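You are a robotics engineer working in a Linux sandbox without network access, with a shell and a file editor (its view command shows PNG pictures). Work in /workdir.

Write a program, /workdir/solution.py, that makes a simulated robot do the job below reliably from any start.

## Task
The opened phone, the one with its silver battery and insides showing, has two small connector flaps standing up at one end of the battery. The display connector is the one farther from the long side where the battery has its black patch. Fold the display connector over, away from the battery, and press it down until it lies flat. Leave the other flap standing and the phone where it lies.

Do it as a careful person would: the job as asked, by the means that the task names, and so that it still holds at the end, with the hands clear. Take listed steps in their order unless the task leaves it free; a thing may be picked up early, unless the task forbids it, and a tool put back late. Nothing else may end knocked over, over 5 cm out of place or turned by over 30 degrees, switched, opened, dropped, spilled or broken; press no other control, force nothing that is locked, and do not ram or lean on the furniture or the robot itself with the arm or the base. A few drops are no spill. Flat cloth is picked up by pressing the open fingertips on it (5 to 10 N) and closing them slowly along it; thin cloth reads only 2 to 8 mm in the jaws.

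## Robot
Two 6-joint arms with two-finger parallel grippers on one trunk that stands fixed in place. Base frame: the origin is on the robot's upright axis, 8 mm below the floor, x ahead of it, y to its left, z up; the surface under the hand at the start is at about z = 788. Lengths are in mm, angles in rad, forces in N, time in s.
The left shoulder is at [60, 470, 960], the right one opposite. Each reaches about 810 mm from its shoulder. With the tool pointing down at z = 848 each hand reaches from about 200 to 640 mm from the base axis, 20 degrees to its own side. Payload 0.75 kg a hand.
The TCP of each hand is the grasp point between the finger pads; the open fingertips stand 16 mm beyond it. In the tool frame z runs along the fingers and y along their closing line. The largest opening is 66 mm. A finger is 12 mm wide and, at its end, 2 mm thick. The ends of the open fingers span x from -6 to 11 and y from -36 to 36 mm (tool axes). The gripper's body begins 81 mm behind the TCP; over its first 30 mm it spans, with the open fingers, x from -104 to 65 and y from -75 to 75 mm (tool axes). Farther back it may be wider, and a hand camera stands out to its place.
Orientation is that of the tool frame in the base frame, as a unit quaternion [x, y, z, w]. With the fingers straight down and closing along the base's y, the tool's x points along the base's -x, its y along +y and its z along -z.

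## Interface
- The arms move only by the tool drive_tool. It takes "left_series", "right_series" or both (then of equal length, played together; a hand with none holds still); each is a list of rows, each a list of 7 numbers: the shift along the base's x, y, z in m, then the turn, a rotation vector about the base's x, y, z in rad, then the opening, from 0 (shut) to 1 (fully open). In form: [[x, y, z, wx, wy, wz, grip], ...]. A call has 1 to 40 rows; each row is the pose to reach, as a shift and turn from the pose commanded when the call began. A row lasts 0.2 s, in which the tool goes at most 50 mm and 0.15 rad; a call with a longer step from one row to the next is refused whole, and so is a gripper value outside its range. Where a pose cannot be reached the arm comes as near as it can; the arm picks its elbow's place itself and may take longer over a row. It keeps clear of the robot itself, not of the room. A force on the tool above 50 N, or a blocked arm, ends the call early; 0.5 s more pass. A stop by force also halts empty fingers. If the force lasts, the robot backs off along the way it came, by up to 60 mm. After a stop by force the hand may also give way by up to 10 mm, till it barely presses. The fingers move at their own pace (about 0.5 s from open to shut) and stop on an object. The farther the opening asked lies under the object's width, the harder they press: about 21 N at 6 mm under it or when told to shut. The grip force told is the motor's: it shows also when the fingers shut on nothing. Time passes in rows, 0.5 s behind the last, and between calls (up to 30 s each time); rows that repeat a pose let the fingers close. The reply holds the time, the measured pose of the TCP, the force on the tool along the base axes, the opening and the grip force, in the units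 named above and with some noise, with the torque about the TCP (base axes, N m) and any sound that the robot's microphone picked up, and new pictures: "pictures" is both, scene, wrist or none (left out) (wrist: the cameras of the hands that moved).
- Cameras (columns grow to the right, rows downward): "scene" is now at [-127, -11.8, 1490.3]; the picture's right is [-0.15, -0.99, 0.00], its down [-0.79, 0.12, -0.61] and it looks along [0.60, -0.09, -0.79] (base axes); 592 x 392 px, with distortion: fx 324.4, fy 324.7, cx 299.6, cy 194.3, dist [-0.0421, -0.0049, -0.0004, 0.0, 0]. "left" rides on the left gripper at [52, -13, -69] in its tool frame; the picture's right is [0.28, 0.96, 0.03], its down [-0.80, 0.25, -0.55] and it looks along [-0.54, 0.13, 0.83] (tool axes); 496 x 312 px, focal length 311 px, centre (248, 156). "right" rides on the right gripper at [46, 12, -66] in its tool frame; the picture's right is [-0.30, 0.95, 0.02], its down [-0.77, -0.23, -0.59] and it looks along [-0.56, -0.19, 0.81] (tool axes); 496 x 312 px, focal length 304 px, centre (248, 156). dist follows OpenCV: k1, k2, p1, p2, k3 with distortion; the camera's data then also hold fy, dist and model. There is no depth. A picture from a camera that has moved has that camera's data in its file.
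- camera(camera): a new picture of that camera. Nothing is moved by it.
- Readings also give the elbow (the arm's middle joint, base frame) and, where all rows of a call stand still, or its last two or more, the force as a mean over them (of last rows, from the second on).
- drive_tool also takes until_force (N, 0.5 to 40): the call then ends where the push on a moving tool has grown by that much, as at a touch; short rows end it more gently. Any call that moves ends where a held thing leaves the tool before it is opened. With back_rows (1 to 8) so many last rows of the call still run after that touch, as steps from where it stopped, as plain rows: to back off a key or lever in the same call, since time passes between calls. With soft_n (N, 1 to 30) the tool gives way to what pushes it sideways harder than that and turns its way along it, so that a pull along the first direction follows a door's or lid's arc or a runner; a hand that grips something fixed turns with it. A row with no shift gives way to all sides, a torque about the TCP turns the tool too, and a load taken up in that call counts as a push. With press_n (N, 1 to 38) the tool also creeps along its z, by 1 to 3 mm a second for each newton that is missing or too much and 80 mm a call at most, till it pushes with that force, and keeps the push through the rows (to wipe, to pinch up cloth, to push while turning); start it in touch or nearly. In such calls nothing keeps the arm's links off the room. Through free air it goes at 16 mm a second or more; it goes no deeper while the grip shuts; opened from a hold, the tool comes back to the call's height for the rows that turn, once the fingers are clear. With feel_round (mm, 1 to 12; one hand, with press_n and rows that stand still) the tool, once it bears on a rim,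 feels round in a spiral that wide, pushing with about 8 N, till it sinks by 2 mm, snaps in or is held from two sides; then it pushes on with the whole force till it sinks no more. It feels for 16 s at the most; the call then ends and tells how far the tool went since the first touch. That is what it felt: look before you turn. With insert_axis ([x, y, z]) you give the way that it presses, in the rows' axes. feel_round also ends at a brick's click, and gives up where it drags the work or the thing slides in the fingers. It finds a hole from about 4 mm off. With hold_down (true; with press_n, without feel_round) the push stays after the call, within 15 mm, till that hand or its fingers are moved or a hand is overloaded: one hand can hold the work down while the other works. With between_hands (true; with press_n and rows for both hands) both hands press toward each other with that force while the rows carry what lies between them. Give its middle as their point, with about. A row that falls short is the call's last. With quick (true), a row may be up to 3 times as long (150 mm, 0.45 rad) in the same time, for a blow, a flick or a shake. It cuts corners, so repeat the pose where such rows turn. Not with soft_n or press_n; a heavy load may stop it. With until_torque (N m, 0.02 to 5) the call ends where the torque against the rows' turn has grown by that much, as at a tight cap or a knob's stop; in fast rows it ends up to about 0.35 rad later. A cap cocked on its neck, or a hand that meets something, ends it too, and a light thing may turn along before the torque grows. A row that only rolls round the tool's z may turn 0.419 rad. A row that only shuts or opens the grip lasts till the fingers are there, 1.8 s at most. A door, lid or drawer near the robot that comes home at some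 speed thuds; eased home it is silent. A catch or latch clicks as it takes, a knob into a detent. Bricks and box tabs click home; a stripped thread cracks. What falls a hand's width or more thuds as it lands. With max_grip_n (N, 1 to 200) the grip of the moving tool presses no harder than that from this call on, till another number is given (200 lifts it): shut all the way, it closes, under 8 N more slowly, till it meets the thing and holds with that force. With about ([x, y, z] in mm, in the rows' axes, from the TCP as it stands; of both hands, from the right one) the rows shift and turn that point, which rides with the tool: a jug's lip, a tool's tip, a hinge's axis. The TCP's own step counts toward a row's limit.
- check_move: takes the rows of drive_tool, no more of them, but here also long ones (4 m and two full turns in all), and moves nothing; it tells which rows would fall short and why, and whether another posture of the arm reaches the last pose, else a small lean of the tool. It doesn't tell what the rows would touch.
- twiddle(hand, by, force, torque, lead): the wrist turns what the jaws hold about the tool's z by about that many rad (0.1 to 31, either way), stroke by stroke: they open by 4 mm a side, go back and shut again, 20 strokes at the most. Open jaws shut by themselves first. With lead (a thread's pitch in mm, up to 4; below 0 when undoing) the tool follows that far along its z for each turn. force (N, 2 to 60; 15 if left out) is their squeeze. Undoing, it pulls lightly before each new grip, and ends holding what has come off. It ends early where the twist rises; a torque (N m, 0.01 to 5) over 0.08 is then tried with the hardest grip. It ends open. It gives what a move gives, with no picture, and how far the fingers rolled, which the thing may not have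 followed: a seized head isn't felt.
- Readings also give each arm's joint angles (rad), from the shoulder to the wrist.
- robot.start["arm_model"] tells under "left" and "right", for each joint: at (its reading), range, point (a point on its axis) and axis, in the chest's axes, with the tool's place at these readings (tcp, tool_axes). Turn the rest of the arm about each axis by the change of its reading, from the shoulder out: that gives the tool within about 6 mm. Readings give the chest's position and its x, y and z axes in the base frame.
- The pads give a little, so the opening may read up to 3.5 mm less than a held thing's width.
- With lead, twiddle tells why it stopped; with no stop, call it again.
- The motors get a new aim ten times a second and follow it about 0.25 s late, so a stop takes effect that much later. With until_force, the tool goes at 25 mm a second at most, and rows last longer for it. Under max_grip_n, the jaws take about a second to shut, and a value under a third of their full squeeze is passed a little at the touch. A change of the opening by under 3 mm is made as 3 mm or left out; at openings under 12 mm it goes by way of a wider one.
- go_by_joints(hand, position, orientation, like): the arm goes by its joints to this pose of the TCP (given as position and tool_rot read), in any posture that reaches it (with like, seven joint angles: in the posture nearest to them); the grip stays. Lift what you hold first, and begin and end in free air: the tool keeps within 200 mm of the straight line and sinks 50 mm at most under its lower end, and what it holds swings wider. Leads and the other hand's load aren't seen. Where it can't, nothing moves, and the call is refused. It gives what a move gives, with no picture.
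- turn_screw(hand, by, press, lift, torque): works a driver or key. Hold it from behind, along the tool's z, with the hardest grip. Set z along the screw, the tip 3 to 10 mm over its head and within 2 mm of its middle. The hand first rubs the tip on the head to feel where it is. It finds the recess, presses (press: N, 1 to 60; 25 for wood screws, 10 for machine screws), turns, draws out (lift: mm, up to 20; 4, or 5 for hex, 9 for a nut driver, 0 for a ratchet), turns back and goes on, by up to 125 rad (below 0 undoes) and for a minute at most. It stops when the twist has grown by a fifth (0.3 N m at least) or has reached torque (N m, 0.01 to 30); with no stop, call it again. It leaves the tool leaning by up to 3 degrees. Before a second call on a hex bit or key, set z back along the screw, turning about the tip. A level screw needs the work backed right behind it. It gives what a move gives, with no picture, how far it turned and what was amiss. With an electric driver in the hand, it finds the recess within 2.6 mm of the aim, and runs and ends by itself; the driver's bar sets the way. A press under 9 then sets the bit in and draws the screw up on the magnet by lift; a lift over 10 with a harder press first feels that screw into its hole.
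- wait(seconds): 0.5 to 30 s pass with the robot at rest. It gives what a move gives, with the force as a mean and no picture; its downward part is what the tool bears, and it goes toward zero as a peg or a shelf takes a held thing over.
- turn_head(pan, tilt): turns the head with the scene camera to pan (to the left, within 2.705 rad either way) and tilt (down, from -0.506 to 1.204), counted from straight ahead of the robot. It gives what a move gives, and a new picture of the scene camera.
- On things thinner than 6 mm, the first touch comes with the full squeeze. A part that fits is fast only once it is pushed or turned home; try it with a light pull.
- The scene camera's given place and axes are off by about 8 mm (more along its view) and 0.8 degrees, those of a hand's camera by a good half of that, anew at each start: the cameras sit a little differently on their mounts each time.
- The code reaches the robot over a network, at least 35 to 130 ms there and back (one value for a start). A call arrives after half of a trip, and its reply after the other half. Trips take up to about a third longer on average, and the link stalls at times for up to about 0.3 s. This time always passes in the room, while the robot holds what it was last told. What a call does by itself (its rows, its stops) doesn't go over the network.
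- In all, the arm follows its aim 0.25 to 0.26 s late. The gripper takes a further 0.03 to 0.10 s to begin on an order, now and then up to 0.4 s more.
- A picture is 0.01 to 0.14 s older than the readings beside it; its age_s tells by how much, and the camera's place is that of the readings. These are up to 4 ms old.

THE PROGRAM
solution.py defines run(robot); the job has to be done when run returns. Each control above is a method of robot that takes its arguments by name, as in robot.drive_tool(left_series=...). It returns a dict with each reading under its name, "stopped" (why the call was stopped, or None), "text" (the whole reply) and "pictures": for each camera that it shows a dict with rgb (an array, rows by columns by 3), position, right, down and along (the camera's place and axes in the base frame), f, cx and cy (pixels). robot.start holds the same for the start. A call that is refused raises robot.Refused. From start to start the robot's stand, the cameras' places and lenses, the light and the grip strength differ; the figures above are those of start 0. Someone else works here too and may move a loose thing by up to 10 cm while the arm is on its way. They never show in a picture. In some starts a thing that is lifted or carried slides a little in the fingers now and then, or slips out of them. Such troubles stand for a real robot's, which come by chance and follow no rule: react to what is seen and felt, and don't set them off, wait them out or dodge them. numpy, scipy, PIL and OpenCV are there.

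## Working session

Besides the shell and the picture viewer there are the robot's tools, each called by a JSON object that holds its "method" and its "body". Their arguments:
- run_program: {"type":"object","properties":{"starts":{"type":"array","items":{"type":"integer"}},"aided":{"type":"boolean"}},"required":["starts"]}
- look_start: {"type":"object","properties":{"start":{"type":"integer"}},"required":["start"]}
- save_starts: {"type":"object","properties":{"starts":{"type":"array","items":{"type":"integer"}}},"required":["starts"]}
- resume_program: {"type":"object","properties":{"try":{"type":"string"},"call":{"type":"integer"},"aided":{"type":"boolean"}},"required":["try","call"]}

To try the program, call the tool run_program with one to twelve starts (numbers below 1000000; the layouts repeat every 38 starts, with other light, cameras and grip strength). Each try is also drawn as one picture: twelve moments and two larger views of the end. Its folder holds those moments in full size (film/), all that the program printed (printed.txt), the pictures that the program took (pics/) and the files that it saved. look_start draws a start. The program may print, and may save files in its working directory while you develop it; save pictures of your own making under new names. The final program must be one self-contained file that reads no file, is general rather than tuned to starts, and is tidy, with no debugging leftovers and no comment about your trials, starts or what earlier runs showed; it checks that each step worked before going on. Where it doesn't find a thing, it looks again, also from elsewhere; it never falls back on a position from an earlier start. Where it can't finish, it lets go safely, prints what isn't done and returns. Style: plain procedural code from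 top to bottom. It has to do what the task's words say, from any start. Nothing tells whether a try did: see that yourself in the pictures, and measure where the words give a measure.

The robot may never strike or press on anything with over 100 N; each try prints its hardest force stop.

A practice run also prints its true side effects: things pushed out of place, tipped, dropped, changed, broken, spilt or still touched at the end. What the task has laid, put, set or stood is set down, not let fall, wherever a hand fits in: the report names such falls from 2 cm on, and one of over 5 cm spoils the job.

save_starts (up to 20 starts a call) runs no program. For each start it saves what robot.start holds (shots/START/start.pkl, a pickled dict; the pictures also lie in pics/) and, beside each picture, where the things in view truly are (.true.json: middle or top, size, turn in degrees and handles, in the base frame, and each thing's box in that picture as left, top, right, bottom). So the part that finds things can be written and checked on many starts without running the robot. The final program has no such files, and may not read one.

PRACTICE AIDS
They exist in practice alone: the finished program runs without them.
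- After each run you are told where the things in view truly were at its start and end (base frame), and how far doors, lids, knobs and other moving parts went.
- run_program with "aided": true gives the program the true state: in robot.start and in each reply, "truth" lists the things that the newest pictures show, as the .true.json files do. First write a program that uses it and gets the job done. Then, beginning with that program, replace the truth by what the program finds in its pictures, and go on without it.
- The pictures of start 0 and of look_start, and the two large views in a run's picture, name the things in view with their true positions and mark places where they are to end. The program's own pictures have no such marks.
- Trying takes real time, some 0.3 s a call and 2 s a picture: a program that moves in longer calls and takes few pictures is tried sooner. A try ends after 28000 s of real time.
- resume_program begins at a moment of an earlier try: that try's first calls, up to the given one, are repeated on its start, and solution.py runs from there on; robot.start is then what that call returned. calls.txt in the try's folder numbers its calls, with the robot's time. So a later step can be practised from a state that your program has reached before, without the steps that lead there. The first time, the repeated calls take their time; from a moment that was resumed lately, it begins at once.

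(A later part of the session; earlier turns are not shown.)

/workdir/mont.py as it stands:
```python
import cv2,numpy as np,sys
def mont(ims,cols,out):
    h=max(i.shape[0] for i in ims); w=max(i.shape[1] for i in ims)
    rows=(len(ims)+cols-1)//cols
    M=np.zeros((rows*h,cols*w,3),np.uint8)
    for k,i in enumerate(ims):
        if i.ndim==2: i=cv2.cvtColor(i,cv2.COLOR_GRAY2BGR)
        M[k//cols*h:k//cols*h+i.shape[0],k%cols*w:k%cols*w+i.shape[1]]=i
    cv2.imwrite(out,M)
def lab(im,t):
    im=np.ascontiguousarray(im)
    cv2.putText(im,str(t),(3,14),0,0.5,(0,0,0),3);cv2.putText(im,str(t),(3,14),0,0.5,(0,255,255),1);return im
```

View /workdir/v/a.png

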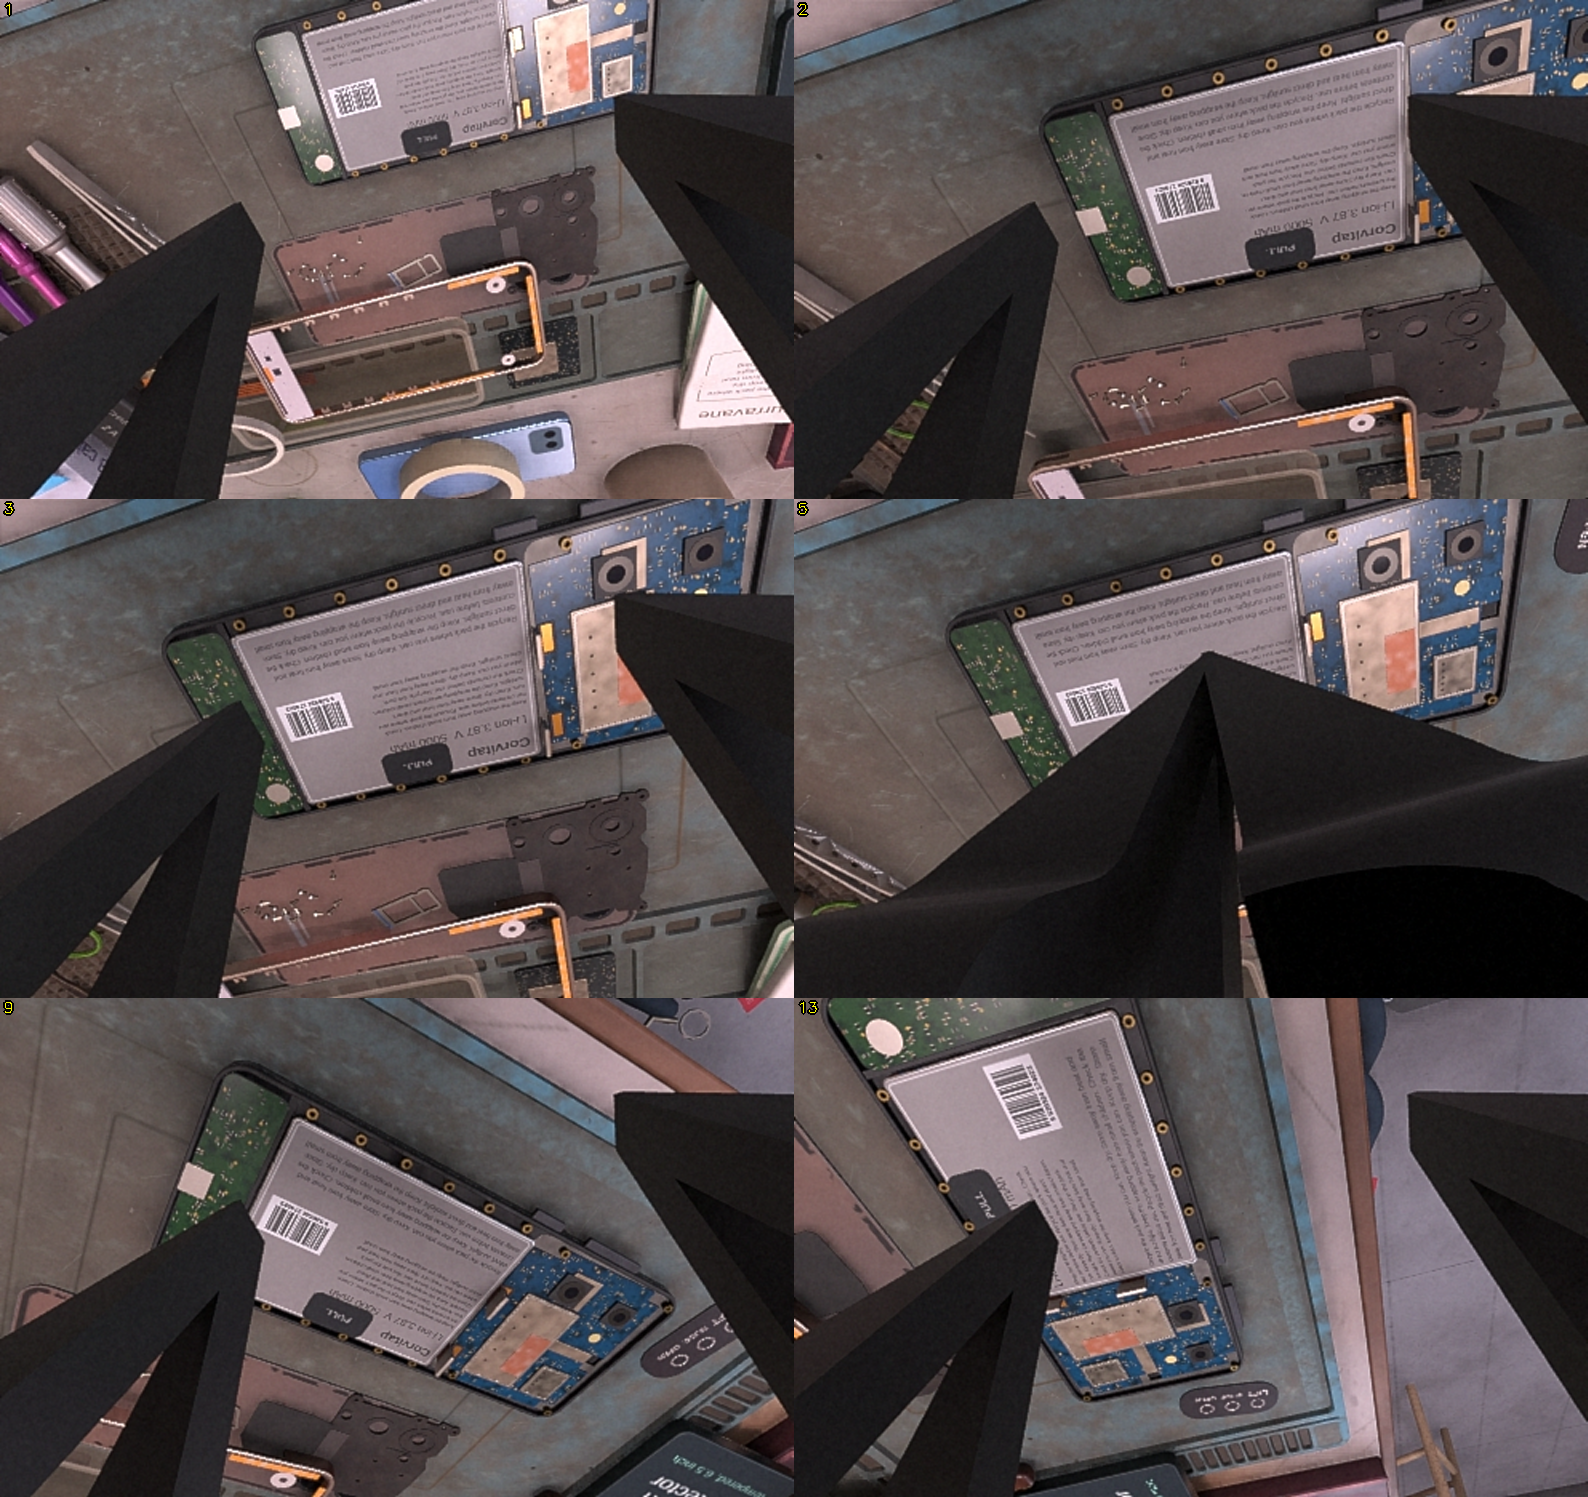

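```bash
cd /workdir; cat > kin.py <<'E'
import numpy as np
from scipy.spatial.transform import Rotation as R
def fk(m,q,chest=np.array([0,0,960.])):
    Rm=np.eye(3);t=np.zeros(3);ax=[];pt=[]
    for a,p,q0,qi in zip(m['axis'],m['point'],m['at'],q):
        a=np.array(a);p=np.array(p)
        ax.append(Rm@a);pt.append(Rm@p+t)
        r=R.from_rotvec(a*(qi-q0)).as_matrix()
        t=t+Rm@(p-r@p);Rm=Rm@r
    P=Rm@np.array(m['tcp'])+t
    ax=np.array(ax);pt=np.array(pt)
    J=np.vstack([np.cross(ax,P-pt).T,ax.T])
    return P+chest,Rm@np.array(m['tool_axes']).T,J
def ik(m,P,Rt,q):
    q=np.array(q,float)
    for i in range(50):
        p,r,J=fk(m,q)
        e=np.r_[P-p,200*R.from_matrix(Rt@r.T).as_rotvec()]
        if np.abs(e).max()<1e-3:break
        J[3:]*=200
        dq=J.T@np.linalg.solve(J@J.T+4*np.eye(6),e)
        q+=dq*min(1,0.3/np.abs(dq).max())
    return q,np.linalg.norm(e)
E
python3 -c "
import pickle,numpy as np
from kin import *
for s in range(38):
    d=pickle.load(open(f'shots/{s}/start.pkl','rb'))
    p=d['pictures']['right'];c=d['pictures']['scene']
    Rt=R.from_quat(d['right_tool_rot']).as_matrix()
    print(s,(Rt.T@(p['position']-d['right_position'])).round(0),(Rt.T@p['along']).round(2),(Rt.T@p['right']).round(2),p['f'],p['cx'],p.get('model'),p['rgb'].shape[:2],'|',c['position'].round(0),c['f'],c.get('model'),c['rgb'].shape[:2],d['head pan, tilt'],d['chest position'])
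"
```

```text
0 [ 46.  11. -66.] [-0.56 -0.19  0.81] [-0.3   0.95  0.02] 304.2 248.0 None (312, 496) | [-127.  -12. 1490.] 324.4 radial (392, 592) [-0.147, 0.918] [0.1, 0.1, 960.0]
1 [ 55.  12. -69.] [-0.53 -0.13  0.84] [-0.18  0.98  0.04] 285.2 248.0 None (312, 496) | [-1.160e+02  1.000e+00  1.505e+03] 281.3 radial (392, 592) [0.009, 0.747] [-0.1, 0.1, 960.0]
2 [ 48.  11. -68.] [-0.63 -0.16  0.76] [-0.23  0.97  0.02] 265.6 248.0 None (312, 496) | [-117.  -13. 1505.] 270.5 radial (392, 592) [-0.145, 0.747] [0.1, -0.0, 959.9]
3 [ 48.   6. -66.] [-0.49 -0.18  0.85] [-0.29  0.96  0.04] 287.3 248.0 None (312, 496) | [-124.  -24. 1497.] 305.3 radial (392, 592) [-0.288, 0.833] [-0.1, 0.0, 960.1]
4 [ 50.   8. -68.] [-0.54 -0.15  0.83] [-0.31  0.95 -0.03] 282.7 248.0 None (312, 496) | [-122.   20. 1500.] 319.9 radial (392, 592) [0.229, 0.806] [-0.2, 0.0, 959.9]
5 [ 55.  17. -69.] [-0.61 -0.1   0.79] [-0.23  0.97 -0.05] 324.6 248.0 None (312, 496) | [-119.  -26. 1507.] 319.7 radial (392, 592) [-0.293, 0.73] [-0.1, 0.1, 960.0]
6 [ 47.   6. -65.] [-0.55 -0.18  0.81] [-0.26  0.96  0.04] 316.4 248.0 None (312, 496) | [-115.   21. 1512.] 268.3 radial (392, 592) [0.223, 0.67] [-0.1, -0.1, 960.1]
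7 [ 52.  11. -68.] [-0.6  -0.12  0.79] [-0.27  0.96 -0.06] 284.9 248.0 None (312, 496) | [-143.   39. 1484.] 269.1 radial (392, 592) [0.55, 1.0] [-0.1, -0.1, 960.1]
8 [ 49.  13. -67.] [-0.55 -0.22  0.81] [-0.23  0.97  0.11] 309.2 248.0 None (312, 496) | [-123.   38. 1508.] 240.0 radial (392, 592) [0.419, 0.716] [-0.3, 0.1, 960.0]
9 [ 51.  19. -68.] [-0.61 -0.23  0.76] [-0.3   0.95  0.04] 295.1 248.0 None (312, 496) | [-131.  -26. 1490.] 275.5 radial (392, 592) [-0.325, 0.925] [0.0, -0.1, 959.9]
10 [ 45.   8. -65.] [-0.59 -0.2   0.78] [-0.28  0.96  0.03] 262.5 248.0 None (312, 496) | [-118.    8. 1502.] 318.1 radial (392, 592) [0.091, 0.775] [0.0, 0.1, 960.0]
11 [ 48.  18. -67.] [-0.58 -0.12  0.81] [-0.25  0.97 -0.03] 298.3 248.0 None (312, 496) | [-137.    4. 1479.] 263.0 radial (392, 592) [0.063, 1.07] [-0.0, -0.2, 960.0]
12 [ 52.   7. -69.] [-0.54 -0.14  0.83] [-0.17  0.98  0.05] 308.3 248.0 None (312, 496) | [-118.   -0. 1503.] 276.2 radial (392, 592) [-0.005, 0.771] [-0.1, 0.2, 959.9]
13 [ 55.  13. -69.] [-0.61 -0.17  0.77] [-0.25  0.97  0.02] 296.8 248.0 None (312, 496) | [-126.   18. 1494.] 282.7 radial (392, 592) [0.215, 0.88] [-0.0, -0.1, 960.1]
14 [ 52.   7. -66.] [-0.62 -0.13  0.77] [-0.24  0.97 -0.04] 320.8 248.0 None (312, 496) | [-127.  -11. 1490.] 307.9 radial (392, 592) [-0.134, 0.922] [0.2, 0.2, 959.9]
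15 [ 50.   8. -68.] [-0.63 -0.18  0.76] [-0.2   0.98  0.06] 268.7 248.0 None (312, 496) | [-124.   -3. 1492.] 259.4 radial (392, 592) [-0.037, 0.892] [0.0, 0.1, 959.9]
16 [ 53.  12. -66.] [-0.52 -0.14  0.85] [-0.21  0.98  0.03] 295.3 248.0 None (312, 496) | [-144.  -28. 1478.] 323.8 radial (392, 592) [-0.414, 1.084] [-0.0, -0.1, 960.0]
17 [ 55.  17. -68.] [-0.55 -0.15  0.82] [-0.2   0.98  0.04] 266.5 248.0 None (312, 496) | [-125.   35. 1502.] 300.4 radial (392, 592) [0.4, 0.775] [0.1, 0.1, 959.9]
18 [ 50.  18. -66.] [-0.55 -0.09  0.83] [-0.17  0.99 -0.01] 266.6 248.0 None (312, 496) | [-134.   -0. 1482.] 282.4 radial (392, 592) [-0.005, 1.031] [-0.0, 0.0, 959.8]
19 [ 52.   8. -68.] [-0.62 -0.12  0.78] [-0.21  0.98 -0.01] 289.7 248.0 None (312, 496) | [-118.   -6. 1502.] 290.5 radial (392, 592) [-0.068, 0.777] [-0.0, 0.0, 959.9]
20 [ 50.  16. -67.] [-0.57 -0.14  0.81] [-0.26  0.97 -0.01] 284.8 248.0 None (312, 496) | [-129.    2. 1486.] 291.0 radial (392, 592) [0.023, 0.967] [0.1, 0.0, 960.0]
21 [ 52.   8. -66.] [-0.59 -0.21  0.78] [-0.29  0.96  0.04] 311.7 248.0 None (312, 496) | [-132.   -4. 1483.] 282.0 radial (392, 592) [-0.049, 1.009] [-0.1, 0.1, 959.9]
22 [ 53.  14. -67.] [-0.52 -0.12  0.85] [-0.33  0.94 -0.07] 328.9 248.0 None (312, 496) | [-142.  -30. 1480.] 310.1 radial (392, 592) [-0.428, 1.059] [0.0, 0.0, 960.1]
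23 [ 47.  16. -65.] [-0.59 -0.17  0.79] [-0.3   0.95 -0.02] 316.8 248.0 None (312, 496) | [-123.   29. 1502.] 242.4 radial (392, 592) [0.337, 0.777] [0.0, -0.1, 960.0]
24 [ 52.  18. -71.] [-0.5  -0.2   0.84] [-0.35  0.94  0.02] 269.1 248.0 None (312, 496) | [-137.   33. 1486.] 239.8 radial (392, 592) [0.447, 0.969] [-0.1, -0.1, 959.8]
25 [ 46.  12. -65.] [-0.61 -0.18  0.77] [-0.33  0.94 -0.05] 329.3 248.0 None (312, 496) | [-137.   -6. 1479.] 259.8 radial (392, 592) [-0.086, 1.072] [0.1, -0.2, 959.7]
26 [ 49.  12. -68.] [-0.63 -0.17  0.76] [-0.22  0.97  0.04] 300.0 248.0 None (312, 496) | [-137.  -36. 1487.] 268.1 radial (392, 592) [-0.48, 0.955] [-0.1, -0.0, 959.8]
27 [ 52.   7. -71.] [-0.52 -0.16  0.84] [-0.3   0.95 -0.01] 328.6 248.0 None (312, 496) | [-144.   22. 1476.] 297.3 radial (392, 592) [0.33, 1.112] [0.1, -0.1, 960.1]
28 [ 48.  19. -68.] [-0.64 -0.12  0.76] [-0.19  0.98 -0.01] 323.5 248.0 None (312, 496) | [-150.   28. 1473.] 236.8 radial (392, 592) [0.463, 1.155] [-0.1, 0.1, 960.1]
29 [ 55.  13. -70.] [-0.63 -0.11  0.77] [-0.19  0.98 -0.02] 314.1 248.0 None (312, 496) | [-124.  -27. 1499.] 221.1 radial (392, 592) [-0.312, 0.819] [0.1, 0.0, 960.1]
30 [ 48.  15. -67.] [-0.59 -0.23  0.77] [-0.33  0.94  0.03] 302.3 248.0 None (312, 496) | [-123.   21. 1498.] 285.3 radial (392, 592) [0.243, 0.831] [-0.0, 0.0, 960.1]
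31 [ 48.  17. -68.] [-0.6  -0.11  0.79] [-0.27  0.96 -0.06] 288.8 248.0 None (312, 496) | [-141.   29. 1480.] 288.7 radial (392, 592) [0.412, 1.051] [0.1, -0.0, 960.1]
32 [ 50.  18. -69.] [-0.5  -0.18  0.85] [-0.33  0.94  0.  ] 277.0 248.0 None (312, 496) | [-132.   34. 1492.] 269.2 radial (392, 592) [0.426, 0.899] [-0.1, 0.1, 960.1]
33 [ 47.  12. -65.] [-0.56 -0.08  0.83] [-0.18  0.98 -0.03] 302.8 248.0 None (312, 496) | [-147.   25. 1474.] 233.9 radial (392, 592) [0.391, 1.134] [0.1, -0.0, 960.0]
34 [ 45.  13. -66.] [-0.53 -0.15  0.84] [-0.26  0.97  0.01] 280.6 248.0 None (312, 496) | [-134.   23. 1485.] 260.6 radial (392, 592) [0.3, 0.988] [-0.0, -0.2, 959.9]
35 [ 47.  14. -65.] [-0.59 -0.22  0.78] [-0.26  0.96  0.07] 299.0 248.0 None (312, 496) | [-124.   -0. 1493.] 270.6 radial (392, 592) [-0.005, 0.883] [0.0, 0.2, 960.1]
36 [ 49.   9. -65.] [-0.59 -0.1   0.8 ] [-0.25  0.97 -0.06] 294.4 248.0 None (312, 496) | [-144.  -11. 1474.] 275.9 radial (392, 592) [-0.166, 1.148] [0.2, -0.1, 960.0]
37 [ 52.  11. -68.] [-0.52 -0.15  0.84] [-0.28  0.96 -0.  ] 288.1 248.0 None (312, 496) | [-140.  -28. 1482.] 313.3 radial (392, 592) [-0.398, 1.033] [0.1, 0.0, 959.9]
```

```bash
cd /workdir; cat kin.py > solution.py; cat >> solution.py <<'E'
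import pickle
LOG=[]
DOWN=R.from_quat([0,1,0,0])
def run(robot):
    s=robot.start
    m=s['arm_model']['right']
    T={t['name']:t for t in s['truth']}
    piv=np.array(T['display connector']['pivot']); a=np.array(T['display connector']['axis']); a/=np.linalg.norm(a)
    yaw=np.arctan2(a[1],a[0]); F=R.from_euler('z',yaw)
    cur=[np.array(s['right_position']),R.from_quat(s['right_tool_rot'])]
    def go(tip,rot,grip=0,pics='wrist',step=25,hold=2,**k):
        p=piv+F.apply(tip)-16*rot.apply([0,0,1])
        q,e=ik(m,p,rot.as_matrix(),m['at'])
        if e>0.1 or q[3]<0.35: print('skip',tip);return
        d=np.array(p)-cur[0]; w=(rot*cur[1].inv()).as_rotvec()
        n=int(max(1,np.ceil(np.linalg.norm(d)/step),np.ceil(np.linalg.norm(w)/0.1)))
        rows=[list(d/1000*min(1,i/n))+list(w*min(1,i/n))+[grip] for i in range(1,n+1+hold)]
        if pics: k['pictures']=pics
        r=robot.drive_tool(right_series=rows,**k)
        cur[0]=np.array(p,float);cur[1]=rot
        Rg=R.from_quat(r['right_tool_rot'])
        got=F.inv().apply(np.array(r['right_position'])+16*Rg.apply([0,0,1])-piv)
        print(tip,got.round(1),((np.array(r['right_joint angles'])-q)*1000).round(0)[[0,1,3,4,5,6]],r['right_contact_force'],r['stopped'] or '','REACH' if 'reach' in r['text'] else '')
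        r['cmd']=(p,rot.as_quat(),q);r['tipcmd']=tip;r['got']=got
        LOG.append(r)
        return r
    def ori(t,roll=0,side=0): return F*R.from_euler('y',-side,degrees=True)*R.from_euler('x',t,degrees=True)*R.from_euler('z',roll,degrees=True)*DOWN
    o=ori(30)
    go([-10,-30,100],o,1,'both')
    go([-10,-20,60],o,1)
    go([-10,0,35],o,1)
    go([-10,20,35],o,1)
    go([-10,0,50],ori(25,40,15),1)
    go([-10,0,40],ori(25,90,15),1)
    go([-10,0,50],ori(25,-40,15),1)
    go([-10,10,40],ori(25,-90,15),1)
    go([20,-10,100],o,0,hold=5)
    go([10,-10,60],o,0)
    go([0,-10,35],o,0,'both')
    for z in (38,41,44,47,50,53,56,59,62,65,68,65,62,59,56,53,50,47,44,41,38,35): go([0,-10,z],o,0,None,hold=0)
    for y in (-7,-4,-1,2,5,8,11,14,11,8,5,2,-1,-4,-7,-10): go([0,y,35],o,0,None,hold=0)
    for x in (3,6,9,12,15,12,9,6,3,0,-3): go([x,-10,35],o,0,None,hold=0)
    go([-3,-10,35],o,0,None,hold=10)
    go([-3,-10,35],o,0,'wrist',hold=30)
    pickle.dump([s]+LOG,open('log.pkl','wb'))
E
```

```text
(no output)
```

{"method": "run_program", "body": {"starts": [8], "aided": true}}

```text
start 8: the program ran to its end; ended at 76 s after 62 calls; force stops 0; side effects: none; picture: runs/004_start8/film.png
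truly, at the start (base frame, mm): display connector middle [394.0, -13.0, 795.0], turned to 69.8 degrees (shut 0.0, open 100.0); taped camera module middle [390.0, 167.0, 901.0], turned -2.0 degrees; blue sticker middle [342.0, 172.0, 870.0], turned -2.0 degrees; lens sticker strip middle [438.0, 169.0, 865.0], turned -2.0 degrees; pry card middle [384.0, 70.0, 784.0], turned -12.0 degrees; phone volume key middle [366.0, 12.0, 788.0], slid to -0.0 (shut 0.0, open 1.0); green display box middle [494.0, 233.0, 891.0], turned -91.0 degrees; main board middle [404.0, 13.0, 788.0], turned -92.0 degrees; phone power key middle [364.0, -15.0, 788.0], slid to -0.0 (shut 0.0, open 1.0); battery connector middle [424.0, -17.0, 795.0], turned to 96.0 degrees (shut 0.0, open 100.0); green display box middle [494.0, 234.0, 852.0], turned -91.0 degrees; opened phone middle [401.0, -36.0, 787.0], turned -94.0 degrees; screen protector pack middle [502.0, 125.0, 795.0], turned -90.0 degrees; carded battery middle [483.0, 309.0, 946.0], turned -75.0 degrees; phone battery middle [400.0, -56.0, 789.0], turned -94.0 degrees; steel tweezers middle [432.0, -202.0, 788.0], turned 15.0 degrees
truly, at the end (base frame, mm): display connector middle [394.0, -13.0, 795.0], turned to 69.8 degrees (shut 0.0, open 100.0); phone battery middle [400.0, -56.0, 789.0], turned -94.0 degrees; opened phone middle [401.0, -36.0, 787.0], turned -94.0 degrees; phone power key middle [364.0, -15.0, 788.0], slid to -0.0 (shut 0.0, open 1.0); battery connector middle [424.0, -17.0, 795.0], turned to 96.0 degrees (shut 0.0, open 100.0); phone volume key middle [366.0, 12.0, 788.0], slid to -0.0 (shut 0.0, open 1.0); main board middle [404.0, 13.0, 788.0], turned -92.0 degrees; pry card middle [384.0, 70.0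, 784.0], turned -12.0 degrees; silicone repair mat middle [480.0, -105.0, 784.0], turned -92.0 degrees; board cover middle [497.0, -26.0, 787.0], turned -93.0 degrees; phone back cover middle [500.0, -72.0, 786.0], turned -93.0 degrees; taped camera module middle [390.0, 167.0, 901.0], turned -2.0 degrees; blue sticker middle [342.0, 172.0, 870.0], turned -2.0 degrees; steel tweezers middle [432.0, -202.0, 788.0], turned 15.0 degrees; phone middle frame middle [538.0, -106.0, 798.0], turned -93.0 degrees; steel tweezers leg middle [433.0, -208.0, 788.0], turned to -0.0 degrees (shut 0.0, open 5.0)
truly, parts that move: display connector turns from 0 (shut) to 100 (open) degrees: 69.8 at the start, 69.8 to 69.8 on the way, 69.8 at the end; phone volume key slides from 0 (shut) to 1 (open) mm: -0 at the start, -0 to -0 on the way, -0 at the end; phone power key slides from 0 (shut) to 1 (open) mm: -0 at the start, -0 to -0 on the way, -0 at the end; battery connector turns from 0 (shut) to 100 (open) degrees: 96 at the start, 96 to 96 on the way, 96 at the end; steel tweezers leg turns from 0 (shut) to 5 (open) degrees: -0 at the start, -0 to -0 on the way, -0 at the end
[ -0.4 -11.3  43.4] [  0. -17.  12.   1.  -6.   2.] [2.4, 2.3, 5.9]  
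[0, -10, 35] [ -0.4 -11.4  40.2] [  0. -18.  14.   1.  -7.  -1.] [1.9, 1.9, 5.8]  
[0, -7, 35] [ -2.3 -11.   37.5] [  0. -19.  26.   5. -10.  -4.] [-7.0, -9.4, 3.9]  
[0, -4, 35] [-2.1 -8.6 37.2] [ -1. -19.  29.   5. -13.  -6.] [-11.0, -13.3, 2.4]  
[0, -1, 35] [-1.5 -5.  36.5] [ -1. -18.  27.   5. -16.  -6.] [-11.4, -12.3, 2.2]  
[0, 2, 35] [-0.9 -1.6 36.4] [ -2. -16.  24.   4. -13.  -4.] [-11.5, -11.6, 2.3]  
[0, 5, 35] [-0.9  0.8 37.2] [ -2. -17.  26.   4. -14.  -4.] [-11.4, -12.9, 1.6]  
[0, 8, 35] [-1.1  3.6 36.5] [ -1. -17.  29.   3. -15.  -5.] [-11.0, -12.5, 2.5]  
[0, 11, 35] [-1.   6.8 36.7] [ -2. -18.  28.   3. -15.  -4.] [-12.0, -12.2, 2.0]  
[0, 14, 35] [-1.3 10.3 36.3] [  0. -17.  27.   4. -15.  -3.] [-11.9, -13.3, 2.1]  
[0, 11, 35] [-1.3 10.4 36.2] [  4. -10.  14.  -2. -11.   5.] [0.3, 1.7, 3.3]  
[0, 8, 35] [-3.3  6.5 32. ] [ 4. -3. 15.  0. -8.  2.] [5.7, 7.3, 2.6]  
[0, 5, 35] [-4.1  3.1 28.6] [ 5.  4. 12. -2. -7.  5.] [7.1, 8.7, -0.8]  
[0, 2, 35] [-4.2 -0.2 25.7] [ 5. 10.  8. -1. -5.  5.] [9.2, 10.0, -1.8]  
[0, -1, 35] [-5.  -4.9 21.4] [ 4. 17. 12.  0. -5.  3.] [11.9, 11.9, -4.5]  
[0, -4, 35] [-6.4 -8.6 17.2] [ 4. 24. 14. -0. -6.  3.] [13.1, 13.6, -7.0]  
[0, -7, 35] [ -5.9 -11.1  16. ] [ 5. 29. 10. -0. -6.  3.] [12.3, 13.6, -6.7]  
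[0, -10, 35] [ -5.7 -13.9  16.3] [ 4. 28. 11. -1. -5.  3.] [13.7, 13.2, -6.2]  
[3, -10, 35] [ -4.7 -15.5  16.7] [  5.  21.  22.   1. -13.   1.] [2.0, 3.0, -6.8]  
[6, -10, 35] [ -0.7 -15.8  19. ] [  5.  15.  25.   2. -18.   1.] [-3.6, -3.9, -4.8]  
[9, -10, 35] [  2.5 -15.3  21.6] [  5.  10.  28.   4. -15.   0.] [-5.9, -3.5, -5.3]  
[12, -10, 35] [  6.5 -14.1  25.4] [  3.   4.  26.   5. -16.  -0.] [-7.0, -5.9, -2.6]  
[15, -10, 35] [  9.6 -14.1  27.6] [  5.  -2.  30.   7. -18.  -0.] [-9.2, -6.1, -1.3]  
[12, -10, 35] [  9.6 -14.   27.7] [  0.   4.  18.   5. -11.  -1.] [5.0, 5.0, -1.1]  
[9, -10, 35] [  7.1 -13.9  26.3] [-1. 10. 12.  4. -6. -3.] [9.9, 7.9, -2.4]  
[6, -10, 35] [  3.1 -15.7  21.9] [-2. 15. 17.  2. -9. -4.] [12.2, 11.1, -2.9]  
[3, -10, 35] [  0.3 -16.   19.7] [-4. 21. 12.  1. -4. -5.] [12.8, 12.1, -4.9]  
[0, -10, 35] [ -3.6 -16.   16.9] [-2. 26. 12. -1. -7. -4.] [15.2, 12.5, -5.9]  
[-3, -10, 35] [ -6.1 -16.   17. ] [-1. 27. 10. -0. -6. -5.] [13.9, 13.1, -6.9]  
[-3, -10, 35] [ -6.1 -16.   17. ] [-1. 27. 10. -0. -6. -5.] [13.9, 13.5, -6.8]  
[-3, -10, 35] [ -6.1 -16.   17. ] [-1. 27. 10. -0. -6. -5.] [13.3, 13.1, -6.6]
```

```bash
cd /workdir; D=$(ls -d runs/* | tail -1); cat $D/printed.txt | head -45;  python3 -c "
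from mont import *
import pickle
L=pickle.load(open('$D/log.pkl','rb'))
mont([lab(cv2.resize(r['pictures']['right']['rgb'][...,::-1],None,fx=1.2,fy=1.2,interpolation=cv2.INTER_CUBIC),k) for k,r in enumerate(L) if k and r['pictures']],3,'v/a.png')
"
```

```text
[-10, -30, 100] [-11.4 -30.4 105.9] [  3. -19.  10.  -6.  -7.   9.] [-0.7, 1.3, 6.5]  
[-10, -20, 60] [ -9.8 -21.9  65.1] [ -0. -17.  15.  -2. -10.   7.] [1.1, -0.3, 5.6]  
[-10, 0, 35] [-12.8  -5.2  36.1] [  0. -19.  29.  -1. -11.   1.] [-10.1, -10.9, 4.0]  
[-10, 20, 35] [-10.8  16.4  37. ] [  0. -20.  28.   0. -21.   3.] [-11.1, -13.8, 2.2]  
[-10, 0, 50] [-14.   -5.3  32. ] [ -6.  27.   8.  29.  -1. -29.] [9.0, 12.4, -7.1]  
[-10, 0, 40] [-15.1  -3.7  32.1] [ -7.   8.   3.  56.  21. -57.] [-2.4, -3.2, -1.5]  
[-10, 0, 50] [-13.4  -7.5  29.8] [  6.  27.  16. -40.  -9.  36.] [3.4, 5.3, -8.6]  
[-10, 10, 40] [-11.3   5.1  41.1] [  8.  -9.   5. -52.  21.  51.] [-9.0, -14.6, 2.2]  
[20, -10, 100] [ 15.6 -13.2  86.4] [  4.   9.  27.   2. -18.   8.] [-4.0, -3.0, -5.4]  
[10, -10, 60] [  9.9 -12.3  63.8] [ -1. -17.  19.   5. -11.   2.] [-3.8, -4.9, 3.0]  
[0, -10, 35] [  0.3 -12.2  40.3] [ -2. -18.  14.  -1.  -5.   1.] [2.1, 0.9, 5.4]  
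[0, -10, 38] [  0.5 -12.   40.4] [ -2. -12.  15.   4. -13.  -5.] [-0.5, -1.8, 2.5]  
[0, -10, 41] [  0.  -12.7  40.1] [ -2.  -7.  17.   4. -13.  -4.] [-0.7, -0.9, 1.1]  
[0, -10, 44] [ -0.9 -13.3  39.8] [ -2.  -1.  19.   7. -17.  -6.] [3.2, 3.0, -0.6]  
[0, -10, 47] [ -2.4 -14.6  38.9] [ -2.   4.  21.   4. -14.  -4.] [-2.6, -2.7, -3.3]  
[0, -10, 50] [ -2.9 -15.2  38.5] [ -2.   9.  23.   6. -17.  -6.] [0.0, 0.2, -2.6]  
[0, -10, 53] [ -3.6 -16.3  38.2] [ -2.  14.  26.   5. -14.  -5.] [-4.0, -3.8, -6.1]  
[0, -10, 56] [ -4.4 -17.   38. ] [ -2.  19.  26.   4. -16.  -4.] [-0.9, -1.2, -7.7]  
[0, -10, 59] [ -4.1 -16.5  39.7] [ -2.  24.  22.   3. -13.  -3.] [-1.9, -1.5, -8.2]  
[0, -10, 62] [ -4.6 -17.3  39.2] [ -2.  27.  24.   5. -15.  -5.] [0.3, 0.4, -9.8]  
[0, -10, 65] [ -4.2 -17.   43. ] [ -2.  27.  22.   3. -14.  -2.] [0.6, 0.4, -10.4]  
[0, -10, 68] [ -4.7 -16.8  45.6] [  0.  27.  25.   4. -15.  -3.] [0.2, 0.2, -9.3]  
[0, -10, 65] [ -4.4 -16.3  46.5] [ 0. 22. 19. -2. -5.  3.] [5.7, 5.8, -5.4]  
[0, -10, 62] [ -3.5 -15.3  46.8] [ 0. 17. 16. -1. -6.  4.] [8.3, 6.8, -3.6]  
[0, -10, 59] [ -2.6 -14.2  47.3] [ 0. 14. 14. -2. -4.  4.] [9.8, 8.6, -2.3]  
[0, -10, 56] [ -2.2 -13.8  47.6] [ 0.  9. 12. -1. -5.  5.] [10.8, 8.9, 0.4]  
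[0, -10, 53] [ -1.3 -13.   47.9] [ 0.  4. 10. -2. -3.  5.] [7.3, 6.0, 0.6]  
[0, -10, 50] [ -1.1 -12.6  47.6] [ 0. -1.  9. -1. -4.  3.] [6.8, 6.2, 1.6]  
[0, -10, 47] [ -0.7 -11.9  47.4] [ 0. -6. 11. -1. -7.  2.] [4.4, 3.7, 3.9]  
[0, -10, 44] [ -0.2 -11.3  47.5] [  0. -11.  10.  -0.  -6.   2.] [4.0, 2.8, 4.5]  
[0, -10, 41] [ -0.1 -11.   46.7] [  0. -17.  10.  -1.  -5.   5.] [1.8, 0.9, 6.6]  
[0, -10, 38] [ -0.4 -11.3  43.4] [  0. -17.  12.   1.  -6.   2.] [2.4, 2.3, 5.9]  
[0, -10, 35] [ -0.4 -11.4  40.2] [  0. -18.  14.   1.  -7.  -1.] [1.9, 1.9, 5.8]  
[0, -7, 35] [ -2.3 -11.   37.5] [  0. -19.  26.   5. -10.  -4.] [-7.0, -9.4, 3.9]  
[0, -4, 35] [-2.1 -8.6 37.2] [ -1. -19.  29.   5. -13.  -6.] [-11.0, -13.3, 2.4]  
[0, -1, 35] [-1.5 -5.  36.5] [ -1. -18.  27.   5. -16.  -6.] [-11.4, -12.3, 2.2]  
[0, 2, 35] [-0.9 -1.6 36.4] [ -2. -16.  24.   4. -13.  -4.] [-11.5, -11.6, 2.3]  
[0, 5, 35] [-0.9  0.8 37.2] [ -2. -17.  26.   4. -14.  -4.] [-11.4, -12.9, 1.6]  
[0, 8, 35] [-1.1  3.6 36.5] [ -1. -17.  29.   3. -15.  -5.] [-11.0, -12.5, 2.5]  
[0, 11, 35] [-1.   6.8 36.7] [ -2. -18.  28.   3. -15.  -4.] [-12.0, -12.2, 2.0]  
[0, 14, 35] [-1.3 10.3 36.3] [  0. -17.  27.   4. -15.  -3.] [-11.9, -13.3, 2.1]  
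[0, 11, 35] [-1.3 10.4 36.2] [  4. -10.  14.  -2. -11.   5.] [0.3, 1.7, 3.3]  
[0, 8, 35] [-3.3  6.5 32. ] [ 4. -3. 15.  0. -8.  2.] [5.7, 7.3, 2.6]  
[0, 5, 35] [-4.1  3.1 28.6] [ 5.  4. 12. -2. -7.  5.] [7.1, 8.7, -0.8]  
[0, 2, 35] [-4.2 -0.2 25.7] [ 5. 10.  8. -1. -5.  5.] [9.2, 10.0, -1.8]  
```

View /workdir/v/a.png

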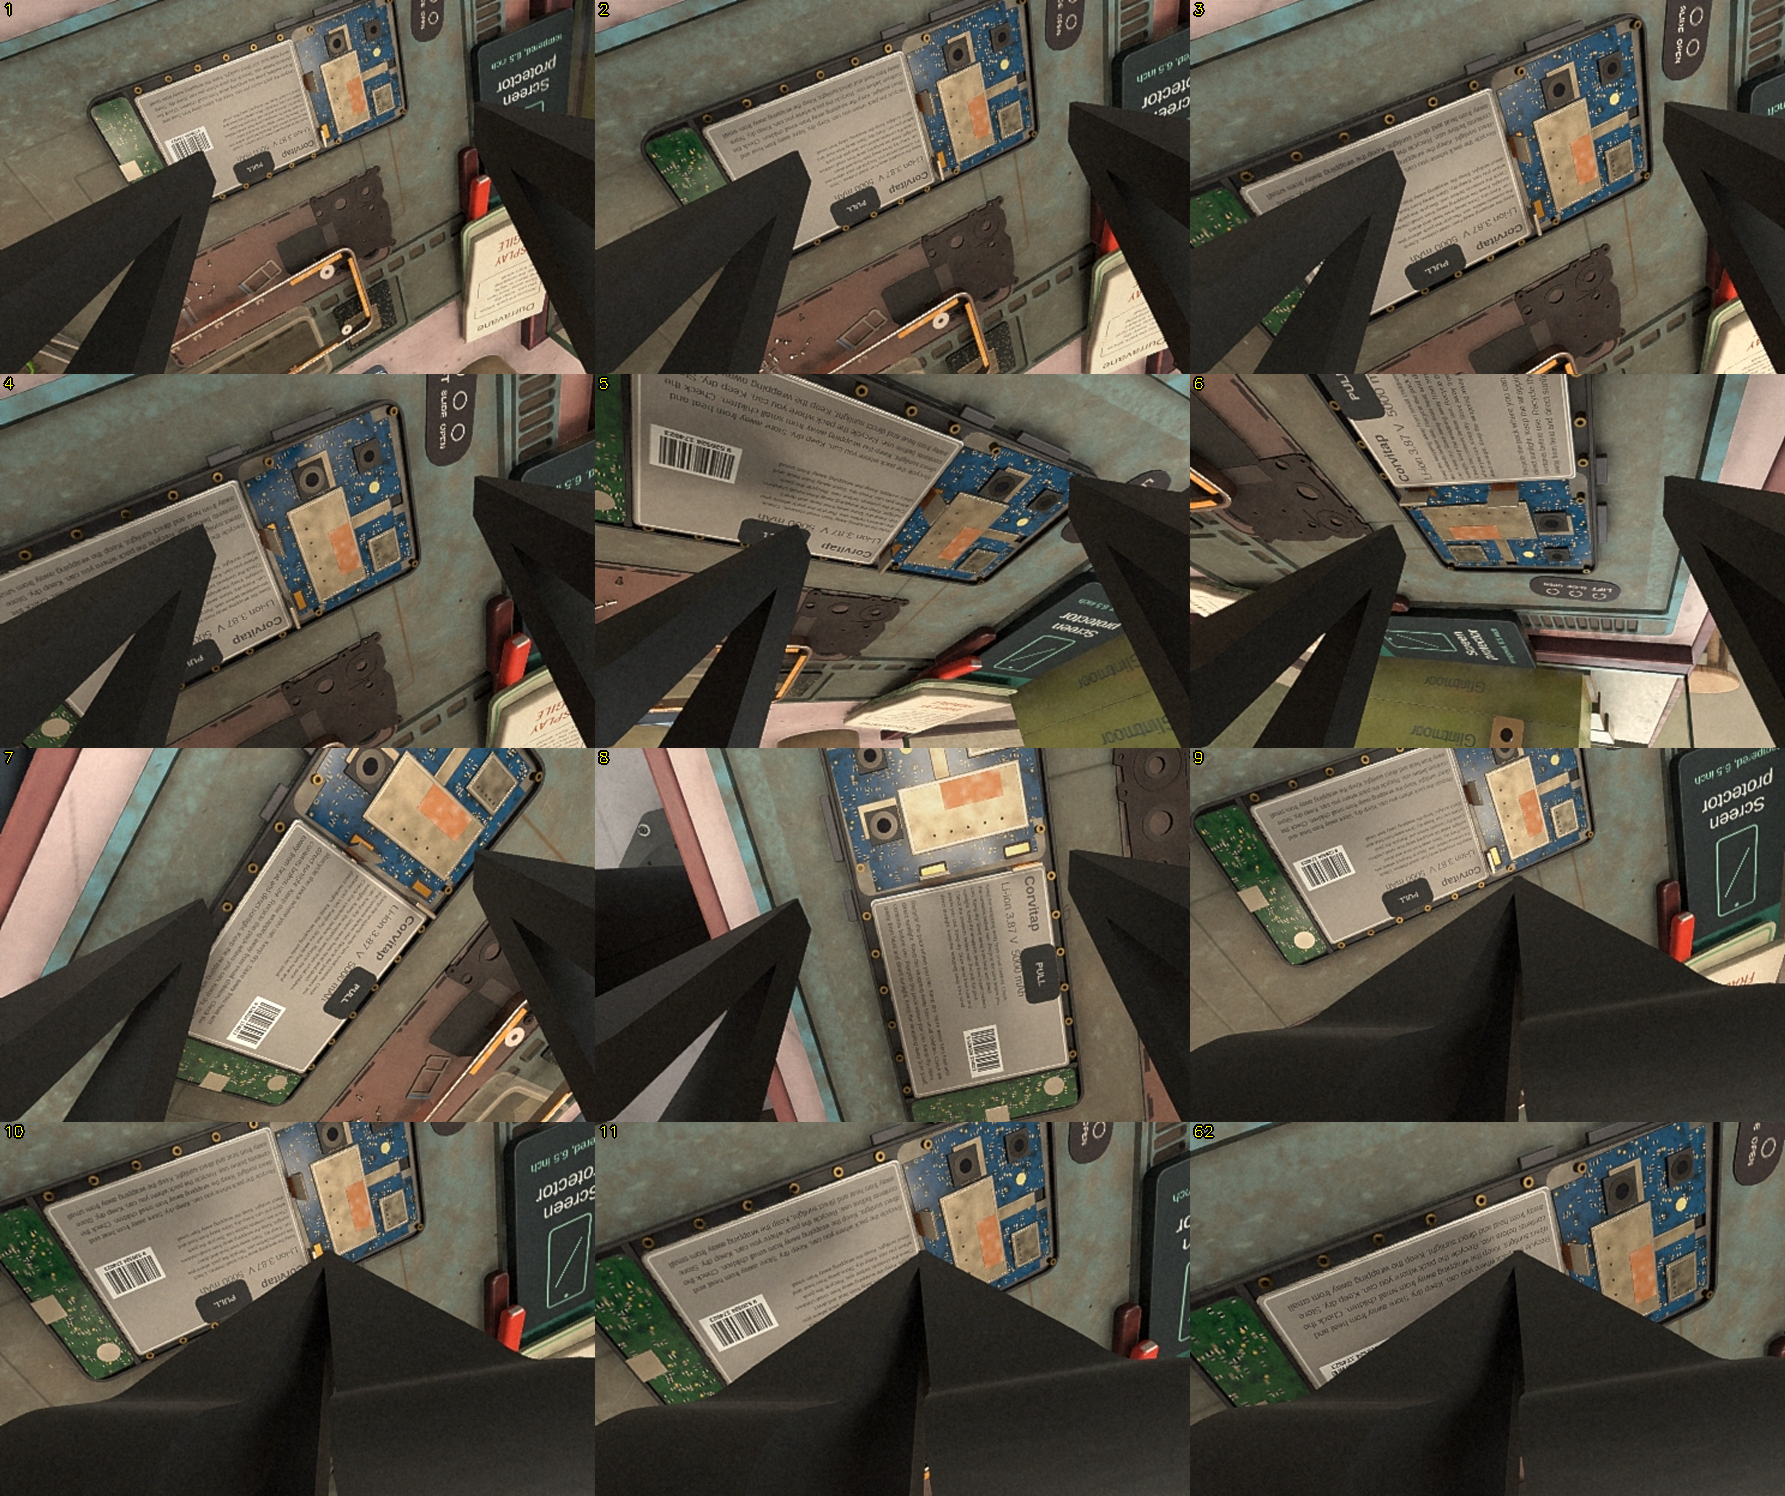

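```bash
cd /workdir; cat > t1.py <<'E'
from mont import *
import pickle
L=pickle.load(open('runs/004_start8/log.pkl','rb'))
p=L[8]['pictures']['right'];im=p['rgb'][...,::-1]
K=np.array([[p['f'],0,p['cx']-.5],[0,p['f'],p['cy']-.5],[0,0,1]])
uv=(np.array([[870,899],[1044,868],[1070,1066],[913,1099]])-[595,748])/1.2
X=np.array([[-23,-1,0],[39,-1,0],[39,-80,0],[-23,-80,0]],float)
ok,r,t=cv2.solvePnP(X,uv,K,None,flags=cv2.SOLVEPNP_IPPE)
print(cv2.projectPoints(X,r,t,K,None)[0].reshape(-1,2)-uv,r,t)
s=9
gy,gx=np.meshgrid(np.arange(-110,70,1/s),np.arange(-35,52,1/s))
m=cv2.projectPoints(np.stack([gx,gy,0*gx],-1).reshape(-1,3),r,t,K,None)[0].reshape(gx.shape+(2,)).astype(np.float32)
o=cv2.remap(im,m,None,cv2.INTER_CUBIC)
for y in range(-110,70,10): cv2.line(o,((y+110)*s,0),((y+110)*s,12),(0,255,255));cv2.putText(o,str(y),((y+110)*s,24),0,.4,(0,255,255))
for x in range(-30,52,10): cv2.line(o,(0,(x+35)*s),(12,(x+35)*s),(0,255,255));cv2.putText(o,str(x),(14,(x+35)*s),0,.4,(0,255,255))
cv2.imwrite('v/a.png',o)
E
python3 t1.py; python3 - <<'E'
import json,glob,numpy as np
out={}
for s in range(38):
    T={}
    for f in glob.glob(f'/workdir/shots/{s}/pics/*.true.json'):
        for t in json.load(open(f))['things']: T.setdefault(t['name'],t)
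    if 'display connector' not in T: continue
    d=T['display connector'];a=np.array(d['axis']);a/=np.linalg.norm(a);F=np.array([a,np.cross([0,0,1],a),[0,0,1]])
    for k,t in T.items():
        c=F@(np.array(t.get('pivot',t['centre']))-d['pivot'])
        out.setdefault(k,[]).append(np.r_[c,t.get('size',[0,0,0]),t.get('foot_top_z',[0,d['pivot'][2]])[1]-d['pivot'][2],t.get('yaw',0)-np.degrees(np.arctan2(a[1],a[0]))])
np.set_printoptions(suppress=True,linewidth=200)
for k,v in out.items():
    v=np.array(v)
    if np.hypot(*v.mean(0)[:2])<150 or (v.mean(0)[6]>45 and np.hypot(*v.mean(0)[:2])<560): print(k,len(v),v.mean(0).round(1),v.std(0).round(1)[[0,1,3,7]])
E
```

```text
[[ 0.03609711  2.11603205]
 [ 0.11447059 -2.19586152]
 [-0.12663275  1.80320917]
 [-0.00884266 -1.73875092]] [[-2.93241103]
 [ 0.30118134]
 [ 0.03594169]] [[ 14.51845832]
 [-17.27544201]
 [130.53977409]]
display connector 29 [0.  0.  0.  0.  0.  0.  0.  2.8] [0.  0.  0.  3.8]
phone battery 19 [  7.9 -40.6  -0.1  79.   62.    4.    2.  -89.9] [0.4 0.4 0.  0.4]
opened phone 13 [  8.  -20.4  -2.2 161.   72.    6.    0.5 -90.1] [0.3 0.4 0.  0.4]
phone power key 17 [-29.8  -1.8  -1.    0.    0.    0.    0.    2.1] [0.4 0.4 0.  4. ]
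phone volume key 16 [-29.9  24.7  -1.    0.    0.    0.    0.    2.7] [0.3 0.5 0.  3.7]
silicone repair mat 2 [ 90.9 -85.2  -5.5 450.  300.    6.   -3.  -87.6] [0.9 0.  0.  0.2]
main board 17 [  8.2  28.8  -1.   54.   66.    3.    0.1 -88.2] [0.4 0.4 0.  0.4]
sim tray 1 [107.  -62.7  -3.   27.   14.    1.   -2.  -72.9] [0. 0. 0. 0.]
carded battery 22 [ 70.3 316.8 156.3 100.  150.    4.  158.3 -87.4] [ 7.8  7.5  0.  40.9]
green display box 23 [ 84.6 253.6 105.2  96.5 201.4  40.7 125.6 -87.4] [1.  0.4 2.3 0.3]
taped camera module 27 [-15.6 181.5 111.5  44.   46.    7.  134.5   2. ] [0.5 0.3 0.  0.4]
lens sticker strip 26 [ 32.4 186.5  75.1  22.   60.    0.  105.1   2. ] [0.7 0.4 0.  0.4]
blue sticker 25 [-63.7 183.2  81.   28.   28.    0.   95.    2. ] [0.7 0.4 0.  0.4]
glue tube 1 [ 166.8 -341.7   32.    67.    38.    21.    51.    18.3] [0. 0. 0. 0.]
pry card 19 [-15.8  83.7  -5.   44.   22.    1.   -4.4  -8. ] [0.4 0.4 0.  0.4]
soldering iron 16 [ -51.8 -364.9   65.8  233.    24.    24.   122.2 -170.9] [1.  0.4 0.  0.4]
battery connector 7 [30.  -0.1  0.   0.   0.   0.   0.   4.7] [0.3 0.3 0.  2.8]
```

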